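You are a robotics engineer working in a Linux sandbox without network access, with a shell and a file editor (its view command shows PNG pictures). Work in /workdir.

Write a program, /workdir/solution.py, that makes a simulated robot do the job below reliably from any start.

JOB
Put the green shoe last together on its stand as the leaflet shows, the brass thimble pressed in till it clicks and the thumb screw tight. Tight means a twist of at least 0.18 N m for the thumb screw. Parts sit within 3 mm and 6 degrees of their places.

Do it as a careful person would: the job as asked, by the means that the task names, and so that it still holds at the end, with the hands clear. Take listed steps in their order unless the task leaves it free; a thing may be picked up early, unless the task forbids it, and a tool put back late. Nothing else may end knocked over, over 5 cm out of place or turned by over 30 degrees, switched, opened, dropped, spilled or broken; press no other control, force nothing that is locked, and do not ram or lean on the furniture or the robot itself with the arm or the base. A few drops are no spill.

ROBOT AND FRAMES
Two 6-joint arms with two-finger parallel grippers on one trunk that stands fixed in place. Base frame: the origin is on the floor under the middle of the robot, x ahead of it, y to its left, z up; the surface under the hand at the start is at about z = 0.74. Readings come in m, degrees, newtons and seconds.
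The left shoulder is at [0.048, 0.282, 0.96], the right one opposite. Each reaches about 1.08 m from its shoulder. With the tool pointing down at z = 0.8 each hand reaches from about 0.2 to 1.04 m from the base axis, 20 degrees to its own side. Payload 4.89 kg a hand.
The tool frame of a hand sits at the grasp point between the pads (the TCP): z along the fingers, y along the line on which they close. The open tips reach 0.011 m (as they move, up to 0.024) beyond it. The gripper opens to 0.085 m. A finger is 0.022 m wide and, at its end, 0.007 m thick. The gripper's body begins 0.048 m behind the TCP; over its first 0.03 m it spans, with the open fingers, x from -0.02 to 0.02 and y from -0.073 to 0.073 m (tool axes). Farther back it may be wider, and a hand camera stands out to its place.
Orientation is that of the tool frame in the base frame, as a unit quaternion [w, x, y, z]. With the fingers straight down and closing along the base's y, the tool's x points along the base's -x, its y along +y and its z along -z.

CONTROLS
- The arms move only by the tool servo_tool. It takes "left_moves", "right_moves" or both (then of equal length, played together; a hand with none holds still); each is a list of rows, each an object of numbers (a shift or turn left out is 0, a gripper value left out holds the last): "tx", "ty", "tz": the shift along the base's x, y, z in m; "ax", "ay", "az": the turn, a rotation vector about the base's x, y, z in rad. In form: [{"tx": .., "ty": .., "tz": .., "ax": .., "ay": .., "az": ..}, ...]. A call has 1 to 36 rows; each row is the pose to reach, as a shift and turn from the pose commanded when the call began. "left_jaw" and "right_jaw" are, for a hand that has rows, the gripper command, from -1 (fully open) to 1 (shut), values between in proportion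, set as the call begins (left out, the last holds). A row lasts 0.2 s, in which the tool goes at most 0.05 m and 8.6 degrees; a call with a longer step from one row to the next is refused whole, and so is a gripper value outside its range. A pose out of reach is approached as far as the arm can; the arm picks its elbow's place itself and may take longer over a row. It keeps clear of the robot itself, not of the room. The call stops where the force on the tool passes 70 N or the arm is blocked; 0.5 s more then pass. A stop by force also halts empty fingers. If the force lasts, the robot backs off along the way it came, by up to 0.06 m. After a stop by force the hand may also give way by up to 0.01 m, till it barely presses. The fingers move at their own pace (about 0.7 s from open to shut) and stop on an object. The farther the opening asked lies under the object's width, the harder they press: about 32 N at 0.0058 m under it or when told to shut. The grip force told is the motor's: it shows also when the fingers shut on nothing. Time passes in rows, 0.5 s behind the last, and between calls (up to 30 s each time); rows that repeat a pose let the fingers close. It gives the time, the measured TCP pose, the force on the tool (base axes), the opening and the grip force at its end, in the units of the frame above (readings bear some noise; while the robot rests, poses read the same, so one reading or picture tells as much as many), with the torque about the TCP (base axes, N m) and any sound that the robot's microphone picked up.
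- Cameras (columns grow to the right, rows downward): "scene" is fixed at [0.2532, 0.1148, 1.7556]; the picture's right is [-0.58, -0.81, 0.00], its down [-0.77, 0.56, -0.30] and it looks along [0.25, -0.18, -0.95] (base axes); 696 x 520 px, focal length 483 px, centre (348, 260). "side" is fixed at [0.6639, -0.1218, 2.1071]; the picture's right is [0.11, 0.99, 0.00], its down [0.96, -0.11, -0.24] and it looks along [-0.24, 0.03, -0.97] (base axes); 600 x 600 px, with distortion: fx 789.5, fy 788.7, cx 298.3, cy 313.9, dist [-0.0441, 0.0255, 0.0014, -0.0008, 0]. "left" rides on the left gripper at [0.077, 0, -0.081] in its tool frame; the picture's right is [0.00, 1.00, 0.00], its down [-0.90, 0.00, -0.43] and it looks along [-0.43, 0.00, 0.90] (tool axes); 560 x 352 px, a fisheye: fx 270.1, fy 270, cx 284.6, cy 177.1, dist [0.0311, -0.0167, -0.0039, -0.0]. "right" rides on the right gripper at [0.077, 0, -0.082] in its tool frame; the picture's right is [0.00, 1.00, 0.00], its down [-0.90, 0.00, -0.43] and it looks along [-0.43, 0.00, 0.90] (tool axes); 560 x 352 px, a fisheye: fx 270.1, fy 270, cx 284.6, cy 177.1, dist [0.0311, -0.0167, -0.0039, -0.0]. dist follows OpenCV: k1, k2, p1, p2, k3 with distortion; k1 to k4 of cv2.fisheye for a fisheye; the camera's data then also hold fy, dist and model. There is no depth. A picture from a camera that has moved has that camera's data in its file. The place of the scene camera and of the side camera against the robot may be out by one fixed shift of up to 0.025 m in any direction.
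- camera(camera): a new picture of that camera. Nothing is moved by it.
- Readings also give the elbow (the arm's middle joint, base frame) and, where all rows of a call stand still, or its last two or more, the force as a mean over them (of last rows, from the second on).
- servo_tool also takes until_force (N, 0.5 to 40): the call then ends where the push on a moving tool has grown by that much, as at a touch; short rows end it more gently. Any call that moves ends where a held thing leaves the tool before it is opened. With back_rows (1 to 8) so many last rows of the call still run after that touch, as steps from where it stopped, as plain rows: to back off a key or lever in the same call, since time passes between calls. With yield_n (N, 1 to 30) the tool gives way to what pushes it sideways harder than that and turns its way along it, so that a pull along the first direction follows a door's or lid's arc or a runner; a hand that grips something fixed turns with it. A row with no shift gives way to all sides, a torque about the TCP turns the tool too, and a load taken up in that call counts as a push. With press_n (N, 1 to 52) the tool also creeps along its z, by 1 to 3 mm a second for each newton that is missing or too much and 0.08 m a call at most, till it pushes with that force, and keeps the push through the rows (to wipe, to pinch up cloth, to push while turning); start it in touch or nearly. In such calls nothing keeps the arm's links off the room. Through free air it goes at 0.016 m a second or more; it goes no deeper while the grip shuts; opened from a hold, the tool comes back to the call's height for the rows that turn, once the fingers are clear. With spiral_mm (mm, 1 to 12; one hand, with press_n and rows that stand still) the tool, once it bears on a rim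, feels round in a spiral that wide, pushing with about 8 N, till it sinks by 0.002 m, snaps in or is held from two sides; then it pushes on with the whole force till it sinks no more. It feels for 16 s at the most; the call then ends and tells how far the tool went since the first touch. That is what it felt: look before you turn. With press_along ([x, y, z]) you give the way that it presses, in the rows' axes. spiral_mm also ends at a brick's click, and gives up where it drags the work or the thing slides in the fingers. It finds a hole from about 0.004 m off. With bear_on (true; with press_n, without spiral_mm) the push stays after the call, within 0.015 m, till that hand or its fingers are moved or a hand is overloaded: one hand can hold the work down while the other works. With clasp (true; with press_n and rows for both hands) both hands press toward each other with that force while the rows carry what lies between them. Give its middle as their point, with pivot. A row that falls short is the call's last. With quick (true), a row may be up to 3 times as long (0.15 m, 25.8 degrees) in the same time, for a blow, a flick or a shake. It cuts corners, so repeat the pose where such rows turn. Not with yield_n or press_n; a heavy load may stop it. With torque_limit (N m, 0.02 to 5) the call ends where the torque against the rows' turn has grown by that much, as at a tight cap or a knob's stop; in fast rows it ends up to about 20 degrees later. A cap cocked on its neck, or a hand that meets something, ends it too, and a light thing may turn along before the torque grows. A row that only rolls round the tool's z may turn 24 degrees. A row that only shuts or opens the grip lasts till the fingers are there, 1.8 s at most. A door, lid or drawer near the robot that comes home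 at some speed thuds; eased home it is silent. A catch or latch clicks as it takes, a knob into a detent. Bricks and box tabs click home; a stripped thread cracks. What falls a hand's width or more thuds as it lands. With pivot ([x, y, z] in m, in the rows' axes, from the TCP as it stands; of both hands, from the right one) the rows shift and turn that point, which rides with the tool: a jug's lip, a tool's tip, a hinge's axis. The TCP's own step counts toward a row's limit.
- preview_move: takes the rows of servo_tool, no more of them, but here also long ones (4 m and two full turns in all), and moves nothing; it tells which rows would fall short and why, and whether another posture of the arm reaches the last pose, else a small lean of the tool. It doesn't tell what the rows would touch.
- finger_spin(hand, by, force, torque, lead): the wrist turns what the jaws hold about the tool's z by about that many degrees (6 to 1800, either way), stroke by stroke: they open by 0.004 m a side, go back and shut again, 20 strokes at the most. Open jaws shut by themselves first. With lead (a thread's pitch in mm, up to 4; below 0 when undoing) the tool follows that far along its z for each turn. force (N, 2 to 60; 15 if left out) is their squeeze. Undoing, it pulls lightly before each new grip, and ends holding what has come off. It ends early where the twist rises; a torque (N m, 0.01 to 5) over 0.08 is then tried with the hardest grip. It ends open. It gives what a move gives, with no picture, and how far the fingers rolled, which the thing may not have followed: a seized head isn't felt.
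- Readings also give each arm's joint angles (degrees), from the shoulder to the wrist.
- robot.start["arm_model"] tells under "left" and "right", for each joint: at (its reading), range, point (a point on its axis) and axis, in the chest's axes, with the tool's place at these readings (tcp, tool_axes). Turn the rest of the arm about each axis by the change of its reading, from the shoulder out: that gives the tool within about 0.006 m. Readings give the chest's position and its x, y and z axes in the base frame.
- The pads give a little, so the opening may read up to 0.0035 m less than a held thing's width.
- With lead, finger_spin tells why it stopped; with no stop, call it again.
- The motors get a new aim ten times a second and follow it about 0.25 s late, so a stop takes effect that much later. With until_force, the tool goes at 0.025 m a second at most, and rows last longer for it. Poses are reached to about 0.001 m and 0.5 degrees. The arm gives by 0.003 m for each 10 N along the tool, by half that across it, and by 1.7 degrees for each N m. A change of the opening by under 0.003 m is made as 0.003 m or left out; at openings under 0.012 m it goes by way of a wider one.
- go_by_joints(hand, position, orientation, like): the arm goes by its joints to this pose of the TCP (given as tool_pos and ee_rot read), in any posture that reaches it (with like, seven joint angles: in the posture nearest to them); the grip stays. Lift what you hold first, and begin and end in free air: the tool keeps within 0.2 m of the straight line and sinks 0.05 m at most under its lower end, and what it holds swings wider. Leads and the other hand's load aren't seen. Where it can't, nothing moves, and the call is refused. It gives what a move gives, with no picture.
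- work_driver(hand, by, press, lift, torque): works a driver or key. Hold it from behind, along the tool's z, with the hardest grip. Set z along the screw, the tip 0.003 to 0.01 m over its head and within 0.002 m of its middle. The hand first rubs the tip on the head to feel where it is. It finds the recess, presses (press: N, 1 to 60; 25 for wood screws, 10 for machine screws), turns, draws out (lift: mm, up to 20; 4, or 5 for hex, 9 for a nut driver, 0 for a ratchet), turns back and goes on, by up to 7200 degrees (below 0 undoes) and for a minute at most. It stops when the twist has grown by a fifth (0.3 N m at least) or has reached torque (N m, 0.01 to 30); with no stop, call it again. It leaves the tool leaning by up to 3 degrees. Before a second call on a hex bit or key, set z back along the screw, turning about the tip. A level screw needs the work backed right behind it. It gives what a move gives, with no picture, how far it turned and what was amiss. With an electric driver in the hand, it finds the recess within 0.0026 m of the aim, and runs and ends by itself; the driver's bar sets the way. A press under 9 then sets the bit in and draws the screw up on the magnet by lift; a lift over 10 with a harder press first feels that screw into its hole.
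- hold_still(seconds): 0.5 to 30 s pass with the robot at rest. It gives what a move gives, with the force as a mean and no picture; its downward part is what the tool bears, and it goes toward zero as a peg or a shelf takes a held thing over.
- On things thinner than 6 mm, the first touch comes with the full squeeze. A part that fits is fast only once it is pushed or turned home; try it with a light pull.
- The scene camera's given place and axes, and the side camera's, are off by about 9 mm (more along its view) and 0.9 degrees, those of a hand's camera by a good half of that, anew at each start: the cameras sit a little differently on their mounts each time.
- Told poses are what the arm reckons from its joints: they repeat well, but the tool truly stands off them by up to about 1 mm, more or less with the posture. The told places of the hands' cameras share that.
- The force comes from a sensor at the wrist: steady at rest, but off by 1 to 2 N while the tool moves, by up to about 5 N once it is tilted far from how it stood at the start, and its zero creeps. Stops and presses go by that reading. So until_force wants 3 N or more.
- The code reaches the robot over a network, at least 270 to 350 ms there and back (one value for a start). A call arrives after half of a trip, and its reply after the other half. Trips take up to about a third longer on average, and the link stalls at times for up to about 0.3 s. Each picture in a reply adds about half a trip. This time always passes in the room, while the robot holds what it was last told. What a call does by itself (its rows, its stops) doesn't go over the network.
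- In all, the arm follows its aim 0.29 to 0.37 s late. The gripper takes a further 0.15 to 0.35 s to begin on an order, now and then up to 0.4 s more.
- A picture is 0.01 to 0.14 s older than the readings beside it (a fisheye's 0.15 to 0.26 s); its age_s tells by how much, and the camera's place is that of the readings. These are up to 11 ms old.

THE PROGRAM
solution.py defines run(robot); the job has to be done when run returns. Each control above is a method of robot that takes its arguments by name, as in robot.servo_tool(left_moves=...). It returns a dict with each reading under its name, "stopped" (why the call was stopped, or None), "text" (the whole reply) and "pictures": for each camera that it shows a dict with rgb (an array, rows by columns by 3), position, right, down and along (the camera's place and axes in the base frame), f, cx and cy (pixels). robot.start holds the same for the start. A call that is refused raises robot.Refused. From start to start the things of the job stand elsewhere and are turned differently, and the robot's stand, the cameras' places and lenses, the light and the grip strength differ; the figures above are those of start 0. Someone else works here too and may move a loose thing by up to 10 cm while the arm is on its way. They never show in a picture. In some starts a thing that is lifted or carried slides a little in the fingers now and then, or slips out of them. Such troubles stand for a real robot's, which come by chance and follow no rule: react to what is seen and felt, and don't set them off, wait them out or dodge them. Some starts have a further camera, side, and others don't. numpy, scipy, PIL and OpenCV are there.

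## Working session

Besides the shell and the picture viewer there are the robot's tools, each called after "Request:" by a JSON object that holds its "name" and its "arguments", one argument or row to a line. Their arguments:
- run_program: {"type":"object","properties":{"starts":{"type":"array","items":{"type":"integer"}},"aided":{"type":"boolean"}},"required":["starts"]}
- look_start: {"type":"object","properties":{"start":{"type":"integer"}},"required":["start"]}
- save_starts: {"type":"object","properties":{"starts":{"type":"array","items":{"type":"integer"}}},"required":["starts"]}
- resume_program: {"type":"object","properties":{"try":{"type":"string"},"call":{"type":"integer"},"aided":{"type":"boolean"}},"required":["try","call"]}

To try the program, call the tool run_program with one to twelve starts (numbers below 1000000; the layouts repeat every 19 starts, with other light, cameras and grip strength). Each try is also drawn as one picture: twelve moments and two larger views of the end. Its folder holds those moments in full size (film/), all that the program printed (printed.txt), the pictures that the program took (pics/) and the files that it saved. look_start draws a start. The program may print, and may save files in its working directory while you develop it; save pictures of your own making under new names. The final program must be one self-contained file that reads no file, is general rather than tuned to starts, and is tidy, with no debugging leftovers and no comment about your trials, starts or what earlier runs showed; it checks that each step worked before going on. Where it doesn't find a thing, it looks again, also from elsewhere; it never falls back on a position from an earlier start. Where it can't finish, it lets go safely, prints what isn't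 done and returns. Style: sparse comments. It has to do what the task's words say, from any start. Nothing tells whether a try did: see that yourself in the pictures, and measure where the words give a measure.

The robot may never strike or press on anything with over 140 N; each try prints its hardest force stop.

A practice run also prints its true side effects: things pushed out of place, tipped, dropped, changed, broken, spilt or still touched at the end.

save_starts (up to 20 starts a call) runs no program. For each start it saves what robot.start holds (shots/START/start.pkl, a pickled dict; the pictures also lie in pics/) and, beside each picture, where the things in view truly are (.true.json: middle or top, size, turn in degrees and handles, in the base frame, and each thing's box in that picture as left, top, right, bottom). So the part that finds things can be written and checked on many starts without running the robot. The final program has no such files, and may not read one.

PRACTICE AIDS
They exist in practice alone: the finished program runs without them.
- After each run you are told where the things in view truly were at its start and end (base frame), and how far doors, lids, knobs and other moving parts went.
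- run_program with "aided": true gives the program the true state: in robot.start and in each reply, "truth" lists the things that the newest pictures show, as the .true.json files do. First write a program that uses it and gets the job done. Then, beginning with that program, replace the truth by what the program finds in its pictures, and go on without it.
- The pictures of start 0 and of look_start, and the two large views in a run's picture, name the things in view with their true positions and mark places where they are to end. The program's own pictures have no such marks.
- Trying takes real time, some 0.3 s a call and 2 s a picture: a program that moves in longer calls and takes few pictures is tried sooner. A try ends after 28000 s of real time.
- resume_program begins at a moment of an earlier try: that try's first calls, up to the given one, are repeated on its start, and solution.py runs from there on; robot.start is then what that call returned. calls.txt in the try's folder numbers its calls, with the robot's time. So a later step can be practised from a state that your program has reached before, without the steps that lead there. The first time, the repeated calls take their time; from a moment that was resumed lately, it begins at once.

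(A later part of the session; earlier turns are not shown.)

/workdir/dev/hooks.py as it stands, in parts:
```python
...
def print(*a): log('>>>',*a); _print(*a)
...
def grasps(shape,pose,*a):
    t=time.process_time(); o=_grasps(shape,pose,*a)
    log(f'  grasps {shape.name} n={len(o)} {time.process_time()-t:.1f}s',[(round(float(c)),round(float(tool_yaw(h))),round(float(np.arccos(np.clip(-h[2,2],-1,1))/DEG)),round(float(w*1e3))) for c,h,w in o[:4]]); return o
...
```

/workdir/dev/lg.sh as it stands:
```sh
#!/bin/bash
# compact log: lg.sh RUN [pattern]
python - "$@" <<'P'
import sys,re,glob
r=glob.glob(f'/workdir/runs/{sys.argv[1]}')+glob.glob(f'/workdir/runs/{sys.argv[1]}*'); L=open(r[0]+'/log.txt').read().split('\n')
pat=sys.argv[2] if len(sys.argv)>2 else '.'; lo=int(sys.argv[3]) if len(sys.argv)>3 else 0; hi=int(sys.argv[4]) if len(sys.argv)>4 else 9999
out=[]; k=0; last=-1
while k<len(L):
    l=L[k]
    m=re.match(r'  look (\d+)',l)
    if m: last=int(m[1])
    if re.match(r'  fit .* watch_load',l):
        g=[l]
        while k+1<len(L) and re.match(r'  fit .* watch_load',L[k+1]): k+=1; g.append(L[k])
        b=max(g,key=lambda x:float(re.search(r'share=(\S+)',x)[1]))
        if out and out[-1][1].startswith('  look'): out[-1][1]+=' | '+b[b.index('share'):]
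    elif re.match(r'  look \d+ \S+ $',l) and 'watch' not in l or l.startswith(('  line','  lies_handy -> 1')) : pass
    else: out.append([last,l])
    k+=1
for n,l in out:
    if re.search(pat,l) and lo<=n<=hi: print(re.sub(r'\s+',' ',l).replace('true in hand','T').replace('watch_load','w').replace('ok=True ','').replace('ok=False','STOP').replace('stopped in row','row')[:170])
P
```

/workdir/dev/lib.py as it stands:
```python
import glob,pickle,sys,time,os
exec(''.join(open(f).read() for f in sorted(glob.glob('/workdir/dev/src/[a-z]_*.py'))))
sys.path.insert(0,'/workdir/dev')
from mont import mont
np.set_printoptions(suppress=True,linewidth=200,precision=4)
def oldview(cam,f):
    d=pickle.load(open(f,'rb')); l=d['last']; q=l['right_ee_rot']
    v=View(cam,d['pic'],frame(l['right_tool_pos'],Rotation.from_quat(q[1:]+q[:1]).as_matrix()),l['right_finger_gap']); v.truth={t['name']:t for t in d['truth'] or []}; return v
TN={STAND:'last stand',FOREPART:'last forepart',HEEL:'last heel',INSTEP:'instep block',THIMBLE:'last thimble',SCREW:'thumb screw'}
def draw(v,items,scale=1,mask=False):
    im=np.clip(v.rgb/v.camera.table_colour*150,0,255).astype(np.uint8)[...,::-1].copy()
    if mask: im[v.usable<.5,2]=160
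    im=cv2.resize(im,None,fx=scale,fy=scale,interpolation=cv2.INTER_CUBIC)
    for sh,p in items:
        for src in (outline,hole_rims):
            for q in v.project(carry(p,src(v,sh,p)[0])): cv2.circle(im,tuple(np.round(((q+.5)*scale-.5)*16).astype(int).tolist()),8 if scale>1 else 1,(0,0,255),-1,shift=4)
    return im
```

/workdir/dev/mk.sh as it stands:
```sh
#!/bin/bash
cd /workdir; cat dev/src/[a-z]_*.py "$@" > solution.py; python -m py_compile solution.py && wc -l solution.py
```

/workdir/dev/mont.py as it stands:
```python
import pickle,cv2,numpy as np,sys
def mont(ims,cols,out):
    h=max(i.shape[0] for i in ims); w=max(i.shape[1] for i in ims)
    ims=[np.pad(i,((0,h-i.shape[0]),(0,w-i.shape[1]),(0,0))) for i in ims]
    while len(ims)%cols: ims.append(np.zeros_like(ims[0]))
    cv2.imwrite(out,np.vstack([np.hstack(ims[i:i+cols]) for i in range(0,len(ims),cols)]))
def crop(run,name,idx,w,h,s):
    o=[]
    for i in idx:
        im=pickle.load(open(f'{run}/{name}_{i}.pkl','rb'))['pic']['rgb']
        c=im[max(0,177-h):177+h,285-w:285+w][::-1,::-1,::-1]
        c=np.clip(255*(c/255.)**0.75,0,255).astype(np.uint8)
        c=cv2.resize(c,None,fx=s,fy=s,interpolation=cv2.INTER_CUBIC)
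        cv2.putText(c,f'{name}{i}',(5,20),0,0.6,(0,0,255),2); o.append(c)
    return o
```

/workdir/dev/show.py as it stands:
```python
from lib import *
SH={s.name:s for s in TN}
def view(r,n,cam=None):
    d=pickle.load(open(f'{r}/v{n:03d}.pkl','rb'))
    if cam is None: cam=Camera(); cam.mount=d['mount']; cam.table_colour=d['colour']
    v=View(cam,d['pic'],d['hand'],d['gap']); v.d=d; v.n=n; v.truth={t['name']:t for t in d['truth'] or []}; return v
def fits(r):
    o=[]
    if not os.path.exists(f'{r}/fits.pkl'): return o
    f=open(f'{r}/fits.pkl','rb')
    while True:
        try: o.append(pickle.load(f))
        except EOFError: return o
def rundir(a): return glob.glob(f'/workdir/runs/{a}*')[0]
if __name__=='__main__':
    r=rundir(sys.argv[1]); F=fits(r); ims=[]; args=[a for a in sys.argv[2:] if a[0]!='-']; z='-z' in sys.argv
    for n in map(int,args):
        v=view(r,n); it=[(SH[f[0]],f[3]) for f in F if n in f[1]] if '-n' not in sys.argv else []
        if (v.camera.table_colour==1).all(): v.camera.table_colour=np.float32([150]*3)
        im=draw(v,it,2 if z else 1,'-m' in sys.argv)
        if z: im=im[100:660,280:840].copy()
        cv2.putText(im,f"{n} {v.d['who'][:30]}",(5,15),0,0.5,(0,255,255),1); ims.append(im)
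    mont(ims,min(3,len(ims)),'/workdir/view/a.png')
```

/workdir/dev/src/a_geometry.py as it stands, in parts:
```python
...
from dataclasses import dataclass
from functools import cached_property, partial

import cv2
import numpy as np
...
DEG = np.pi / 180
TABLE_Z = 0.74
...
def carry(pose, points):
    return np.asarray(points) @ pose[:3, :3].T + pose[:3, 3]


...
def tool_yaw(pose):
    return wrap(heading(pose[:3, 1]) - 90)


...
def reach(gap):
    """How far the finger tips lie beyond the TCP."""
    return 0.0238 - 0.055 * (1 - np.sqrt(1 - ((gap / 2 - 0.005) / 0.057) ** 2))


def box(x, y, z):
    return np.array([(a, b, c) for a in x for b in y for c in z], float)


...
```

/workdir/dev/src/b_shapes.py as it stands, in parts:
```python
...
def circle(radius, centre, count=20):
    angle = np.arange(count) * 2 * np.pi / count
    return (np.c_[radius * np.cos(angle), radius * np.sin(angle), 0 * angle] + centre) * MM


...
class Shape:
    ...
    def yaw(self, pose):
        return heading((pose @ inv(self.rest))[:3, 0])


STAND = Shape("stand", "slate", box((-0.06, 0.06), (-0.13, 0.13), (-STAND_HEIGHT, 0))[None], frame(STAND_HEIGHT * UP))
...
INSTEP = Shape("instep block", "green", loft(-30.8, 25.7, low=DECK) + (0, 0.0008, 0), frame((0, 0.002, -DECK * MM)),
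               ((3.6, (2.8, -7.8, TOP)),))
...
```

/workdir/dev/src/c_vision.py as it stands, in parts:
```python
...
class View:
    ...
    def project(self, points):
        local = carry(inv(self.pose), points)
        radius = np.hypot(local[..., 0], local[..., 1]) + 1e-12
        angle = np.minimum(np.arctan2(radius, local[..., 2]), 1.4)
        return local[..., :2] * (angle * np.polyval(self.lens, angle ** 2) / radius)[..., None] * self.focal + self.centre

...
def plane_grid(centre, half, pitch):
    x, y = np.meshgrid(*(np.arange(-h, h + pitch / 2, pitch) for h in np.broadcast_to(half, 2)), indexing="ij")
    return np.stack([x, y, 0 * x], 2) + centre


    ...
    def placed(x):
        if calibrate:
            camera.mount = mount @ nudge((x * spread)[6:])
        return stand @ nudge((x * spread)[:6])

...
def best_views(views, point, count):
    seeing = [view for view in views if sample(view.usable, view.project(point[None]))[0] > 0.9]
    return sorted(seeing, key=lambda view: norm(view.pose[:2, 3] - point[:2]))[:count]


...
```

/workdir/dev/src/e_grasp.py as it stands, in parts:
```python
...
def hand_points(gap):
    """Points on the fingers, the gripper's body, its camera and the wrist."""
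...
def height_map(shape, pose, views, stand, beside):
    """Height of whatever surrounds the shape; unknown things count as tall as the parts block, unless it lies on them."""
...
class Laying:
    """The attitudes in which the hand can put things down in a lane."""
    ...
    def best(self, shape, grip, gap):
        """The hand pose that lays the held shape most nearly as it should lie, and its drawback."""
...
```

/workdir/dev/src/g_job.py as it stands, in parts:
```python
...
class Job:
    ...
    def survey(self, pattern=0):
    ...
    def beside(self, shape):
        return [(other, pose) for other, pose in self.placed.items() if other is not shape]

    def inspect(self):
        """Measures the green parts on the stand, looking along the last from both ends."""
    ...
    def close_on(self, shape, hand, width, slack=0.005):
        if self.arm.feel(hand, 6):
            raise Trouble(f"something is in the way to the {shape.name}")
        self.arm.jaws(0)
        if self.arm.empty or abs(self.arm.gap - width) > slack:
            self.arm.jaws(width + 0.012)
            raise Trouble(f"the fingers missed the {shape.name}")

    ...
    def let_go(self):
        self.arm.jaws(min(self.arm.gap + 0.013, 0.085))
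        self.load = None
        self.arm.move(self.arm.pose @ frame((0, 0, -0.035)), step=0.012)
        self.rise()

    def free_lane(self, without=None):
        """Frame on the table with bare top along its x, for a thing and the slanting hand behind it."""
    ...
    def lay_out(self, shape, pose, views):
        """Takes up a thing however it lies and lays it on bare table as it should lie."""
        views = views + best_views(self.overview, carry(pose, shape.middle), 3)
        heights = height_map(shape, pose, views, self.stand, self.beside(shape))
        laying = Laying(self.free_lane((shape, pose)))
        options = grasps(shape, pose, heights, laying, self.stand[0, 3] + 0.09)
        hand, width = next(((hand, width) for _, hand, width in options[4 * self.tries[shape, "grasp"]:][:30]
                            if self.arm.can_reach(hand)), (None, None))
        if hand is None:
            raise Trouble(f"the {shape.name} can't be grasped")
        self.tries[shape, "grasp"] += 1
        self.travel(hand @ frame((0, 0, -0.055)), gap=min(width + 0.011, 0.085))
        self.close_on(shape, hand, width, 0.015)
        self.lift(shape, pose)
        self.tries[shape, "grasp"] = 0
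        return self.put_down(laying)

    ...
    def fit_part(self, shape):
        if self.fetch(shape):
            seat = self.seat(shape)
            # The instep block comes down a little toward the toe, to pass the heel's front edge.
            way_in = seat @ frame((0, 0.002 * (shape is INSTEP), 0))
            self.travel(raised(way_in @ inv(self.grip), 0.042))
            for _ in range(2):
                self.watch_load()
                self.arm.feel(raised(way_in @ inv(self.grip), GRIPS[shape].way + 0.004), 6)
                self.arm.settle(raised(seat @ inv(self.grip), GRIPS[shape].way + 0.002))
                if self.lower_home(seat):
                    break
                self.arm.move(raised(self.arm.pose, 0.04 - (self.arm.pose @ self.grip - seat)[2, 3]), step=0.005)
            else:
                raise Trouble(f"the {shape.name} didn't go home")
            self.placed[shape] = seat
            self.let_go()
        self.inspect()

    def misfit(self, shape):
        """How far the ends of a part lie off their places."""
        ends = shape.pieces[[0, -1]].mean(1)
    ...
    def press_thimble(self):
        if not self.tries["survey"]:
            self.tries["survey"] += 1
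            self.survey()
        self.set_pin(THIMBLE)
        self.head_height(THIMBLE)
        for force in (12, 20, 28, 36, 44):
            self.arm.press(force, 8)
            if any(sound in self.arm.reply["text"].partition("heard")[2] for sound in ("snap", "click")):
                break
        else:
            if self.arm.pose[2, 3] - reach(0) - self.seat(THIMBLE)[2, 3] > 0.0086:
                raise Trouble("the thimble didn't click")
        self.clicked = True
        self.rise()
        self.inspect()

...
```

```bash
cd /workdir/dev; cat >> lib.py <<'E'
E
cat > sub.py <<'E'
def sub(p,*pairs):
    p='/workdir/dev/'+p; s=open(p).read()
    for a,b in pairs:
        assert s.count(a)==1,(p,a,s.count(a)); s=s.replace(a,b)
    open(p,'w').write(s)
def cut(p,a,b,new):
    p='/workdir/dev/'+p; s=open(p).read(); assert s.count(a)==1,(a,s.count(a)); i=s.index(a); j=s.index(b,i) if b else len(s)
    open(p,'w').write(s[:i]+new+s[j:])
E
python - <<'E'
from sub import *
sub('src/a_geometry.py',('''def box(x, y, z):
    return np.array([(a, b, c) for a in x for b in y for c in z], float)''','''def box(*axes):
    return np.array(list(product(*axes)), float)'''),("import cached_property, partial\n","import cached_property, partial\nfrom itertools import product\n"))
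E
cat > tg.py <<'E'
from show import *
import types
def job_at(r,n):
    v=view(r,n); j=Job(types.SimpleNamespace(start={})); j.camera=v.camera; j.stand=v.d['stand']; j.placed={SH[k]:p for k,p in v.d['placed'].items()}
    j.overview=[view(r,k,v.camera) for k in v.d['overview']]; return j,v
if __name__=='__main__':
  ims=[]
  for a in sys.argv[1:]:
    r=rundir(a.split(':')[0]); F=fits(r); f=F[-1] if ':' not in a else [f for f in F if int(a.split(':')[1]) in f[1]][-1]
    shape,pose=SH[f[0]],f[3]; j,v=job_at(r,f[1][-1]); t=time.time()
    views=[view(r,n,v.camera) for n in f[1]]+best_views(j.overview,carry(pose,shape.middle),3)
    H=height_map(shape,pose,views,j.stand,j.beside(shape)); lane=j.free_lane((shape,pose)); L=Laying(lane)
    o=grasps(shape,pose,H,L,j.stand[0,3]+0.09)
    print(a,shape.name,'lane',lane[:2,3],STAND.yaw(lane).round(),len(o),f'{time.time()-t:.1f}s')
    for c,h,w in o[:4]:
        hl,d=L.best(shape,inv(h)@pose,w)
        print(f'   cost {c:.1f} yaw {tool_yaw(h):.0f} tilt {np.arccos(np.clip(-h[2,2],-1,1))/DEG:.0f} w {w*1e3:.1f} low {(carry(h,hand_points(w))[:,2].min()-TABLE_Z)*1e3:.1f} mid-in-hand {carry(inv(h)@pose,shape.middle)*1e3} | lay yaw {tool_yaw(hl):.0f} tilt {np.arccos(np.clip(-hl[2,2],-1,1))/DEG:.0f} d {d:.1f}')
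    im=draw(v,[(shape,pose)],2)
    g=plane_grid((*carry(pose,shape.middle)[:2],TABLE_Z),0.07,0.003).reshape(-1,3)
    for q,hh in zip(v.project(g),H[0](g)):
        if hh>TABLE_Z+0.002: cv2.circle(im,tuple((q*2).astype(int).tolist()),1,(255,0,255),-1)
    c,h,w=o[0]
    for q in v.project(carry(h,hand_points(w+0.011)[np.abs(hand_points(w+0.011)[:,2]-reach(w+0.011))<0.001])): cv2.circle(im,tuple((q*2).astype(int).tolist()),2,(0,255,255),-1)
    ims.append(im[150:600,330:790].copy())
  mont(ims,min(4,len(ims)),'/workdir/view/a.png')
E
python tg.py 017_start1 017_start3 017_start4 017_start6; ./lg.sh 017_start3 '.' 11 16;  ./lg.sh 017_start4 '>>>|lower_home|spiral|stray'; ./lg.sh 017_start1 '>>>|lower_home|spiral|stray|set_pin|insp'
```

```text
017_start1 thumb screw lane [ 0.44 -0.39] 90.0 756 4.2s
   cost 4.0 yaw -86 tilt 0 w 26.0 low 9.6 mid-in-hand [18.8703  0.     24.1711] | lay yaw 90 tilt 0 d 0.0
   cost 4.0 yaw 94 tilt 0 w 26.0 low 9.6 mid-in-hand [-18.8703   0.      24.1711] | lay yaw -90 tilt 0 d 0.0
   cost 4.4 yaw -86 tilt 0 w 26.0 low 6.6 mid-in-hand [25.8703  0.     21.1711] | lay yaw 90 tilt 0 d 0.0
   cost 4.4 yaw 94 tilt 0 w 26.0 low 6.6 mid-in-hand [-25.8703  -0.      21.1711] | lay yaw -90 tilt 0 d 0.0
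017_start3 thimble lane [ 0.44 -0.37] 90.0 736 3.3s
   cost 24.3 yaw 34 tilt 0 w 35.2 low 6.4 mid-in-hand [-2.8777  1.2257 20.0948] | lay yaw -135 tilt 0 d 5.0
   cost 25.1 yaw 164 tilt 15 w 36.6 low 2.1 mid-in-hand [-0.     -0.0821 18.2807] | lay yaw 0 tilt 0 d 1.9
   cost 27.1 yaw 34 tilt 0 w 35.2 low 3.4 mid-in-hand [-2.8777  1.2257 17.0948] | lay yaw -135 tilt 0 d 5.0
   cost 28.2 yaw 74 tilt 15 w 13.6 low 1.2 mid-in-hand [ 6.4415 -0.     20.6425] | lay yaw -90 tilt 10 d 7.0
017_start4 thimble lane [ 0.44 -0.35] 90.0 730 3.4s
   cost 56.0 yaw -112 tilt 0 w 20.0 low 3.5 mid-in-hand [12.8944  0.     18.2417] | lay yaw 90 tilt 0 d 0.0
   cost 56.0 yaw 68 tilt 0 w 20.0 low 3.5 mid-in-hand [-12.8944  -0.      18.2417] | lay yaw -90 tilt 0 d 0.0
   cost 57.6 yaw 68 tilt 0 w 20.0 low 6.5 mid-in-hand [-12.8944  -0.      21.2417] | lay yaw -90 tilt 0 d 0.0
   cost 57.6 yaw -112 tilt 0 w 20.0 low 6.5 mid-in-hand [12.8944  0.     21.2417] | lay yaw 90 tilt 0 d 0.0
017_start6 thimble lane [ 0.44 -0.35] 90.0 756 3.5s
   cost -5.4 yaw 89 tilt 0 w 20.0 low 3.5 mid-in-hand [12.8945 -0.     18.2409] | lay yaw 90 tilt 0 d 0.0
   cost -5.4 yaw -91 tilt 0 w 20.0 low 3.5 mid-in-hand [-12.8945   0.      18.2409] | lay yaw -90 tilt 0 d 0.0
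   cost -4.0 yaw 89 tilt 0 w 20.0 low 6.5 mid-in-hand [12.8945 -0.     21.2409] | lay yaw 90 tilt 0 d 0.0
   cost -4.0 yaw -91 tilt 0 w 20.0 low 6.5 mid-in-hand [-12.8945   0.      21.2409] | lay yaw -90 tilt 0 d 0.0
 locate forepart sure=0.91 at [ 632.6 -388.8 740.4] yaw 65.3 moved 3
 68s close_on<take_part [] off=[0.9 0.4 5.4] z=0.7635 F=[-0.2, 2.0, 13.5] gap=0.0 
>>> Trouble: the fingers missed the forepart
 search forepart [(0.93, [552.0, -420.0]), (0.49, [439.0, 1.0]), (0.32, [680.0, 60.0]), (0.25, [762.0, -69.0])]
>>> Trouble: the hand was stopped: row 8 (right hand): the held thing left the tool; the commanded pose is now the measured one
 stray_points forepart near [ 479. -250. 842.] [[487.0, -286.0, 758.0], [715.0, -190.0, 806.0], [719.0, -90.0, 830.0]]
 stray_points forepart near [ 487. -286. 758.] [[487.0, -290.0, 750.0]]
 locate_stray forepart sure=0.95 middle [ 468.8 -311.1 762.5] z-axis [ 0. -0.01 1. ] y-axis [-0.91 -0.41 0. ] low 0.7408 TRUE [0.469, -0.311, 0.762] tilt 0
 165s lower_home<g [6] STOP off=[0.3 0.1 4.4] z=0.7772 F=[0.1, -0.2, -1.7] gap=0.0787 
 look 30 w<lower_home T [11.5 -1.6 -2.8] tilt 0 yaw-hand 89 | share=0.85 change=[-0.3 0.4 -0.1 -0.1 -0.6 -0.2] 
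 lower_home -> 1.0
 225s lower_home<g [6] STOP off=[0.5 0.3 4.3] z=0.8086 F=[-0.3, -0.5, -1.1] gap=0.0787 
 look 37 w<lower_home T [ 1.9 5.7 19.6] tilt 1 yaw-hand -0 | share=0.95 change=[-0.2 0. 0.4 -0. -0.4 -0.2] 
 lower_home -> 1.0
 285s lower_home<g [6] STOP off=[0.3 0.2 3.7] z=0.8143 F=[0.0, 0.1, 1.5] gap=0.0465 
 look 44 w<lower_home T [ 8. -2.8 9.3] tilt 0 yaw-hand 89 | share=0.56 change=[ 0.2 0.2 0.4 -1.4 -0.2 0.1] 
 lower_home -> 1.0
 94s lower_home<g [6] STOP off=[-0.2 -0.4 4. ] z=0.7767 F=[0.3, 0.6, -1.7] gap=0.0792 
 look 16 w<lower_home T [10.8 -0.7 -3.2] tilt 0 yaw-hand 89 | share=0.77 change=[-0. -0.2 0.7 0.5 0. 0.2] 
 lower_home -> 1.0
 fit stand inspect<fit_part share=0.99 change=[-0.2 0.3 -3.1 -0.1 -0. 0.1] on stand=[-0.2 0.3 -3.1 -0.1 -0. 0.1]
 fit forepart inspect<fit_part share=0.84 change=[-0.3 0.1 0.1 0.2 0.1 -0.8] on stand=[-0. -0.3 0.9 0.2 0.1 -0.9]
 154s lower_home<g [6] STOP off=[ 0. -0.1 4.1] z=0.8078 F=[-0.1, 0.0, -1.5] gap=0.0787 
 look 23 w<lower_home T [ 2.2 6.1 18.8] tilt 1 yaw-hand 0 | share=0.96 change=[ 0.4 0.1 -0.2 -0.2 -0.2 -0. ] 
 lower_home -> 1.0
 fit stand inspect<fit_part share=0.97 change=[ 0.1 -0.1 -3.1 -0.1 0. -0.1] on stand=[ 0.1 -0.1 -3.1 -0.1 0. -0.1]
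 fit forepart inspect<fit_part share=0.84 change=[ 0.4 -0.5 0. 0. 0. -1.4] on stand=[ 0.3 -0.7 0.9 0.2 0.1 -2.1]
 fit heel inspect<fit_part share=0.77 change=[-0.5 -1. 0.5 -0.1 -0. 0.7] on stand=[-2.5 -0.9 1.3 -0.1 -0. -0.1]
 220s lower_home<g [6] STOP off=[ 0.3 -0.3 4.2] z=0.8152 F=[-0.5, -0.4, 0.5] gap=0.0459 
 look 30 w<lower_home T [-7. 2.8 10.2] tilt 1 yaw-hand -90 | share=0.64 change=[-0.1 0.7 -3.5 -5.9 -0.1 0. ] 
 lower_home -> 1.0
 fit stand inspect<fit_part share=0.98 change=[-0.3 0.2 -3.2 -0.1 0. 0. ] on stand=[-0.3 0.2 -3.2 -0.1 0. 0. ]
 fit forepart inspect<fit_part share=0.83 change=[-0.1 0. 0. -0.2 -0. -0.6] on stand=[ 0.4 -0.9 0.9 -0. 0. -2.7]
 fit heel inspect<fit_part share=0.83 change=[-0.5 -0.4 -0.4 -0. 0. -0.3] on stand=[-2.7 -1.4 0.9 -0.2 -0. -0.4]
 fit instep block inspect<fit_part share=0.85 change=[-0.7 -0.7 -0.6 0. -0. -0.1] on stand=[-2.1 -1.7 0.2 0. -0. -2.2]
 look 41 set_pin<press_thimble T [ 4. 0.1 27.5] tilt 1 yaw-hand 90
 look 42 set_pin<press_thimble T [ 3.8 -0.2 27. ] tilt 1 yaw-hand 90
 fit stand inspect<press_thimble share=0.98 change=[ 0.2 -0.2 -3. -0. 0. 0.1] on stand=[ 0.2 -0.2 -3. -0. 0. 0.1]
 fit forepart inspect<press_thimble share=0.85 change=[ 0.3 0. -0.1 -0.2 -0. 0.5] on stand=[ 0.6 -0.6 0.8 -0.2 0. -2.3]
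 fit heel inspect<press_thimble share=0.85 change=[-0. -0.8 0.3 0. -0.1 0.5] on stand=[-3. -2. 1.2 -0.1 -0.1 0. ]
 fit instep block inspect<press_thimble share=0.85 change=[ 0.5 -0.2 -0.2 0. 0. 0.1] on stand=[-1.8 -1.7 0. 0. 0. -2.2]
```

View /workdir/view/a.png

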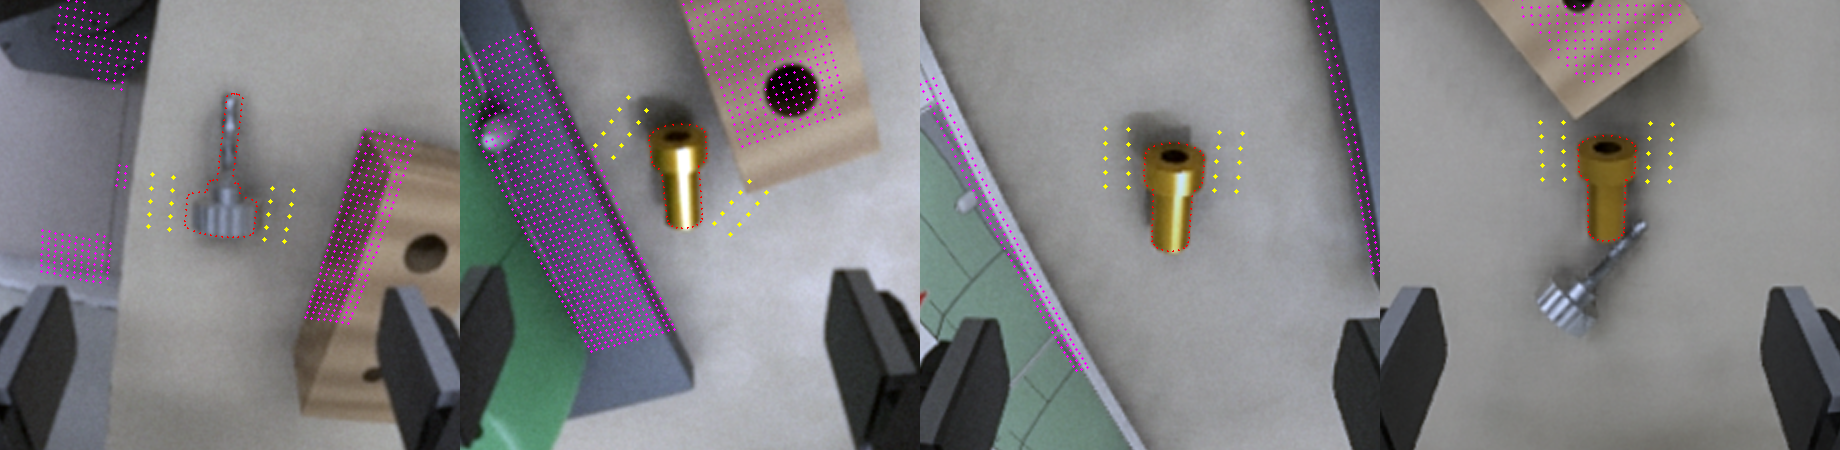

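```bash
cd /workdir/dev; for s in 3 4 6; do echo == $s; ./lg.sh 017_start$s 'fit (fore|heel|inst).* insp|w<fit_part|spiral' | sed 's/inspect<fit_part//'; done
python - <<'E'
from sub import *
sub('src/g_job.py',("        if self.arm.empty or abs(self.arm.gap - width) > slack:\n","        if self.arm.empty or not width - slack < self.arm.gap < width + 0.005:\n"),
("self.close_on(shape, hand, width, 0.015)","self.close_on(shape, hand, width, slack=width)"),
('''        if not self.tries["survey"]:
            self.tries["survey"] += 1
            self.survey()
''',''),
('''            self.placed[shape] = seat
            self.let_go()
        self.inspect()
''','''            self.placed[shape] = seat
            self.let_go()
        self.inspect()
        if shape is INSTEP:
            self.survey()
'''))
E
./mk.sh dev/hooks.py
```

```text
== 3
 fit forepart  share=0.85 change=[-0.6 0. 0.2 0.1 -0.1 -0. ] on stand=[-0.3 -0.7 1. 0.1 -0.1 -0. ]
 198s lower_home<g [10] spiral STOP off=[ -2.2 0.5 -32.2] z=0.8203 F=[-0.5, 1.7, 1.2] gap=0.0776 the right tool went since the first touch: [-0.0022, 0.0, -0.032] row 6 (
 fit forepart  share=0.82 change=[ 0.3 -0.8 0. 0. -0.2 0.7] on stand=[-0. -1.1 1.1 0.2 -0.2 0.7]
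 fit heel  share=0.88 change=[ 1.2 -0.8 0. -0.1 -0.1 0.4] on stand=[ 0.8 -0.8 0.8 -0.1 -0.1 0.3]
 fit forepart  share=0.82 change=[-0.1 0.2 0.2 -0.1 -0.1 -0.1] on stand=[-0.1 -1.1 1.3 0.1 -0.3 0.7]
 fit heel  share=0.87 change=[-0. 0.2 -0.2 -0.1 -0. -0.1] on stand=[ 0.8 -0.8 0.6 -0.2 -0.1 0.3]
 fit instep block  share=0.85 change=[-0.1 -0.1 -0.5 0. 0. -0. ] on stand=[ 0.5 -1.3 0.3 0. 0. 0.7]
== 4
 fit forepart  share=0.89 change=[-0.5 -0.3 -0.5 0.1 -0. -0.6] on stand=[-0.4 -0.6 0.3 0.1 -0. -0.6]
 fit forepart  share=0.89 change=[-0.1 0.1 0.1 0.1 0. 0.1] on stand=[-0.4 -0.7 0.4 0.1 0. -0.5]
 fit heel  share=0.92 change=[-0.3 -0.4 0.2 -0.2 -0.1 0.4] on stand=[-2. -0.9 1. -0.2 -0.1 -0.2]
 fit forepart  share=0.85 change=[ 0.1 -0.2 -0.2 -0.1 -0.1 -0. ] on stand=[-0.4 -0.6 0.2 0. -0. -0.6]
 fit heel  share=0.94 change=[ 0.1 -0.5 -0.1 -0.3 0.1 -0.4] on stand=[-2.1 -1.1 0.9 -0.4 -0. -0.7]
 fit instep block  share=1.00 change=[-0.4 -0.4 -0.6 0. -0. -0.1] on stand=[-1.4 -0.8 0.2 0. -0. -0.6]
== 6
 fit forepart  share=0.91 change=[ 0.6 0.4 -0.3 0.3 -0.1 -0. ] on stand=[ 0.8 0.5 0.5 0.3 -0.1 0. ]
 fit forepart  share=0.88 change=[-0. 0.1 0.1 0.1 -0. 0. ] on stand=[ 0.7 0.5 0.6 0.5 -0.1 0. ]
 fit heel  share=0.89 change=[-0. -0.2 -0.3 -0.1 -0.1 0.2] on stand=[ 0.8 0.7 0.5 -0.1 -0.1 0.2]
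 fit forepart  share=0.87 change=[-0. 0.3 -0.1 -0.1 -0. 0. ] on stand=[ 0.7 0.9 0.5 0.3 -0.2 0. ]
 fit heel  share=0.89 change=[-0. -0. -0. -0.1 -0. 0.1] on stand=[ 0.8 0.7 0.5 -0.2 -0.1 0.2]
 fit instep block  share=1.00 change=[ 0.2 -0.4 -0.6 0. 0. 0. ] on stand=[1. 0.3 0.2 0. 0. 0.1]
1418 solution.py
```

Request:
{"name": "run_program", "arguments": {
  "starts": [3,4,6,10],
  "aided": true
}}

```text
start 3: the program ran to its end; ended at 1175 s after 424 calls; force stops 0; side effects: none; picture: runs/018_start3/film.png
truly, at the start (base frame, m): last stand middle [0.565, -0.12, 0.757], turned -179.0 degrees; last forepart middle [0.632, -0.389, 0.762], turned 65.0 degrees; last heel middle [0.436, -0.008, 0.77], turned -32.0 degrees; instep block middle [0.666, 0.087, 0.753], turned -115.0 degrees; last thimble middle [0.475, -0.084, 0.749], turned -17.0 degrees; thumb screw middle [0.677, 0.006, 0.749], turned -18.0 degrees; side panel middle [0.557, 0.186, 0.757], turned -90.0 degrees; toe cap middle [0.632, 0.23, 0.757], turned -90.0 degrees; side panel middle [0.557, 0.274, 0.757], turned 90.0 degrees; eyestay middle [0.5, 0.23, 0.757], turned 0.0 degrees; overlay board middle [0.545, 0.23, 0.748], turned -90.0 degrees; eyestay middle [0.45, 0.23, 0.757], turned 0.0 degrees; parts block middle [0.43, -0.14, 0.761], turned -90.0 degrees; stitching pallet middle [0.54, 0.47, 0.752], turned -90.0 degrees; leaflet middle [0.834, 0.47, 0.873], turned -90.0 degrees; leaflet middle [0.834, -0.14, 0.873], turned -90.0 degrees
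truly, at the end (base frame, m): last stand middle [0.565, -0.12, 0.757], turned -179.0 degrees; last forepart middle [0.568, -0.161, 0.78], turned -179.0 degrees; last heel middle [0.563, -0.056, 0.788], turned -179.0 degrees; instep block middle [0.563, -0.119, 0.804], turned -179.0 degrees; last thimble middle [0.564, -0.053, 0.81], turned 82.0 degrees; thumb screw middle [0.562, -0.113, 0.809], turned -19.0 degrees; parts block middle [0.425, -0.141, 0.761], turned -85.0 degrees; clamp button middle [0.38, 0.41, 0.746], turned -90.0 degrees; stitching pallet middle [0.54, 0.47, 0.752], turned -90.0 degrees; mesh vamp middle [0.54, 0.72, 0.759], turned -90.0 degrees; vamp rest middle [0.535, 0.72, 0.748], turned -90.0 degrees; side panel middle [0.557, 0.274, 0.757], turned 90.0 degrees; eyestay middle [0.45, 0.23, 0.757], turned 0.0 degrees
Trouble: the hand was stopped: stopped in row 12 (right hand): the held thing left the tool; the commanded pose is now the measured one
Trouble: the hand was stopped: stopped in row 6 (right hand): the held thing left the tool; the commanded pose is now the measured one
Trouble: the fingers missed the thumb screw
The last is put together.

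start 4: the program ran to its end; ended at 1113 s after 398 calls; force stops 0; side effects: none; picture: runs/018_start4/film.png
truly, at the start (base frame, m): last stand middle [0.501, -0.04, 0.757], turned 179.0 degrees; last forepart middle [0.467, -0.363, 0.762], turned 99.0 degrees; last heel middle [0.382, 0.1, 0.77], turned -13.0 degrees; instep block middle [0.598, 0.178, 0.753], turned 163.0 degrees; last thimble middle [0.629, 0.022, 0.749], turned -22.0 degrees; thumb screw middle [0.294, 0.115, 0.749], turned -146.0 degrees; side panel middle [0.507, 0.286, 0.757], turned -90.0 degrees; toe cap middle [0.582, 0.33, 0.757], turned -90.0 degrees; leaflet middle [0.784, -0.04, 0.873], turned -90.0 degrees; side panel middle [0.507, 0.374, 0.757], turned 90.0 degrees; eyestay middle [0.45, 0.33, 0.757], turned 0.0 degrees; overlay board middle [0.495, 0.33, 0.748], turned -90.0 degrees; eyestay middle [0.4, 0.33, 0.757], turned 0.0 degrees; parts block middle [0.38, -0.04, 0.761], turned -90.0 degrees; stitching pallet middle [0.49, 0.57, 0.752], turned -90.0 degrees; leaflet middle [0.784, 0.57, 0.873], turned -90.0 degrees
truly, at the end (base frame, m): last stand middle [0.501, -0.04, 0.757], turned 179.0 degrees; last forepart middle [0.502, -0.081, 0.78], turned 178.0 degrees; last heel middle [0.502, 0.023, 0.788], turned 179.0 degrees; instep block middle [0.499, -0.039, 0.804], turned 179.0 degrees; last thimble middle [0.503, 0.027, 0.81], turned 81.0 degrees; thumb screw middle [0.499, -0.033, 0.809], turned 125.0 degrees; clamp button middle [0.33, 0.51, 0.746], turned -90.0 degrees; stitching pallet middle [0.49, 0.57, 0.752], turned -90.0 degrees; parts block middle [0.38, -0.04, 0.761], turned -90.0 degrees; side panel middle [0.507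, 0.374, 0.757], turned 90.0 degrees; eyestay middle [0.4, 0.33, 0.757], turned 0.0 degrees; eyestay middle [0.45, 0.33, 0.757], turned 0.0 degrees; overlay board middle [0.495, 0.33, 0.748], turned -90.0 degrees; toe cap middle [0.582, 0.33, 0.757], turned -90.0 degrees; mesh vamp middle [0.49, 0.82, 0.759], turned -90.0 degrees; side panel middle [0.507, 0.286, 0.757], turned -90.0 degrees
Trouble: the hand was stopped: stopped in row 19 (right hand): the held thing left the tool; the commanded pose is now the measured one
Trouble: the hand was stopped: stopped in row 10 (right hand): the held thing left the tool; the commanded pose is now the measured one
Trouble: the thumb screw didn't stay as it was laid
Trouble: the fingers missed the thumb screw
The last is put together.

start 6: the program ran to its end; ended at 774 s after 240 calls; force stops 0; side effects: none; picture: runs/018_start6/film.png
truly, at the start (base frame, m): last stand middle [0.542, -0.031, 0.757], turned 15.0 degrees; last forepart middle [0.42, -0.299, 0.762], turned -89.0 degrees; last heel middle [0.393, 0.17, 0.77], turned -104.0 degrees; instep block middle [0.694, 0.193, 0.753], turned 26.0 degrees; last thimble middle [0.394, -0.165, 0.749], turned 178.0 degrees; thumb screw middle [0.391, -0.198, 0.749], turned 101.0 degrees; leaflet middle [0.76, -0.145, 0.873], turned -94.0 degrees; toe cap middle [0.582, 0.33, 0.757], turned -90.0 degrees; side panel middle [0.507, 0.286, 0.757], turned -90.0 degrees; side panel middle [0.507, 0.374, 0.757], turned 90.0 degrees; overlay board middle [0.495, 0.33, 0.748], turned -90.0 degrees; eyestay middle [0.45, 0.33, 0.757], turned 0.0 degrees; eyestay middle [0.4, 0.33, 0.757], turned 0.0 degrees; leaflet middle [0.784, 0.57, 0.873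], turned -90.0 degrees; stitching pallet middle [0.49, 0.57, 0.752], turned -90.0 degrees
truly, at the end (base frame, m): last stand middle [0.542, -0.031, 0.757], turned 15.0 degrees; last forepart middle [0.53, 0.006, 0.78], turned 15.0 degrees; last heel middle [0.559, -0.094, 0.788], turned 15.0 degrees; instep block middle [0.543, -0.033, 0.804], turned 15.0 degrees; last thimble middle [0.56, -0.097, 0.81], turned 86.0 degrees; thumb screw middle [0.546, -0.039, 0.809], turned 156.0 degrees; clamp button middle [0.33, 0.51, 0.746], turned -90.0 degrees; stitching pallet middle [0.49, 0.57, 0.752], turned -90.0 degrees; parts block middle [0.371, -0.072, 0.761], turned -53.0 degrees; side panel middle [0.507, 0.374, 0.757], turned 90.0 degrees; eyestay middle [0.4, 0.33, 0.757], turned 0.0 degrees; eyestay middle [0.45, 0.33, 0.757], turned 0.0 degrees; overlay board middle [0.495, 0.33, 0.748], turned -90.0 degrees; toe cap middle [0.582, 0.33, 0.757], turned -90.0 degrees; side panel middle [0.507, 0.286, 0.757], turned -90.0 degrees; mesh vamp middle [0.49, 0.82, 0.759], turned -90.0 degrees
The last is put together.

start 10: the program ran to its end; ended at 1119 s after 564 calls; force stops 0; side effects: none; picture: runs/018_start10/film.png
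truly, at the start (base frame, m): last stand middle [0.483, -0.05, 0.757], turned 159.0 degrees; last forepart middle [0.34, -0.291, 0.762], turned 55.0 degrees; last heel middle [0.352, 0.142, 0.77], turned -93.0 degrees; instep block middle [0.484, 0.183, 0.753], turned 85.0 degrees; last thimble middle [0.379, 0.252, 0.752], turned 27.0 degrees; thumb screw middle [0.249, 0.057, 0.749], turned 176.0 degrees; toe cap middle [0.52, 0.348, 0.757], turned -87.0 degrees; leaflet middle [0.734, 0.57, 0.873], turned -90.0 degrees; side panel middle [0.447, 0.3, 0.757], turned -87.0 degrees; side panel middle [0.443, 0.388, 0.757], turned 93.0 degrees; leaflet middle [0.702, 0.08, 0.873], turned -90.0 degrees; overlay board middle [0.433, 0.344, 0.748], turned -87.0 degrees; eyestay middle [0.388, 0.341, 0.757], turned 3.0 degrees; parts block middle [0.33, -0.04, 0.761], turned -90.0 degrees; eyestay middle [0.338, 0.339, 0.757], turned 3.0 degrees; stitching pallet middle [0.44, 0.57, 0.752], turned -90.0 degrees
truly, at the end (base frame, m): last stand middle [0.483, -0.05, 0.757], turned 159.0 degrees; last forepart middle [0.471, -0.091, 0.78], turned 156.0 degrees; last heel middle [0.512, 0.006, 0.788], turned 156.0 degrees; instep block middle [0.485, -0.051, 0.804], turned 156.0 degrees; last thimble middle [0.297, 0.288, 0.751], turned -100.0 degrees; thumb screw middle [0.249, 0.057, 0.749], turned 176.0 degrees; stitching pallet middle [0.44, 0.57, 0.752], turned -90.0 degrees; clamp button middle [0.28, 0.51, 0.746], turned -90.0 degrees; side panel middle [0.443, 0.388, 0.757], turned 93.0 degrees; parts block middle [0.33, -0.04, 0.761], turned -90.0 degrees; eyestay middle [0.388, 0.341, 0.757], turned 3.0 degrees; eyestay middle [0.338, 0.339, 0.757],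 turned 3.0 degrees; overlay board middle [0.433, 0.344, 0.748], turned -87.0 degrees; toe cap middle [0.52, 0.348, 0.757], turned -87.0 degrees; side panel middle [0.447, 0.3, 0.757], turned -87.0 degrees; leaflet middle [0.734, 0.57, 0.873], turned -90.0 degrees
Trouble: the fingers missed the instep block
Trouble: the hand was stopped: stopped in row 9 (right hand): the held thing left the tool; the commanded pose is now the measured one
Trouble: the hand can't reach its aim
Trouble: the hand can't reach its aim
Trouble: the hand can't reach its aim
Trouble: the hand can't reach its aim
Trouble: the hand can't reach its aim
Trouble: the hand can't reach its aim
Trouble: the hand can't reach its aim
Trouble: the hand can't reach its aim
Trouble: the hand can't reach its aim
Trouble: the hand can't reach its aim
Trouble: the hand can't reach its aim
Trouble: the hand can't reach its aim
Trouble: the hand can't reach its aim
Trouble: the hand can't reach its aim
Not done: thimble pressed in, thumb screw tight, last centred on the stand
```

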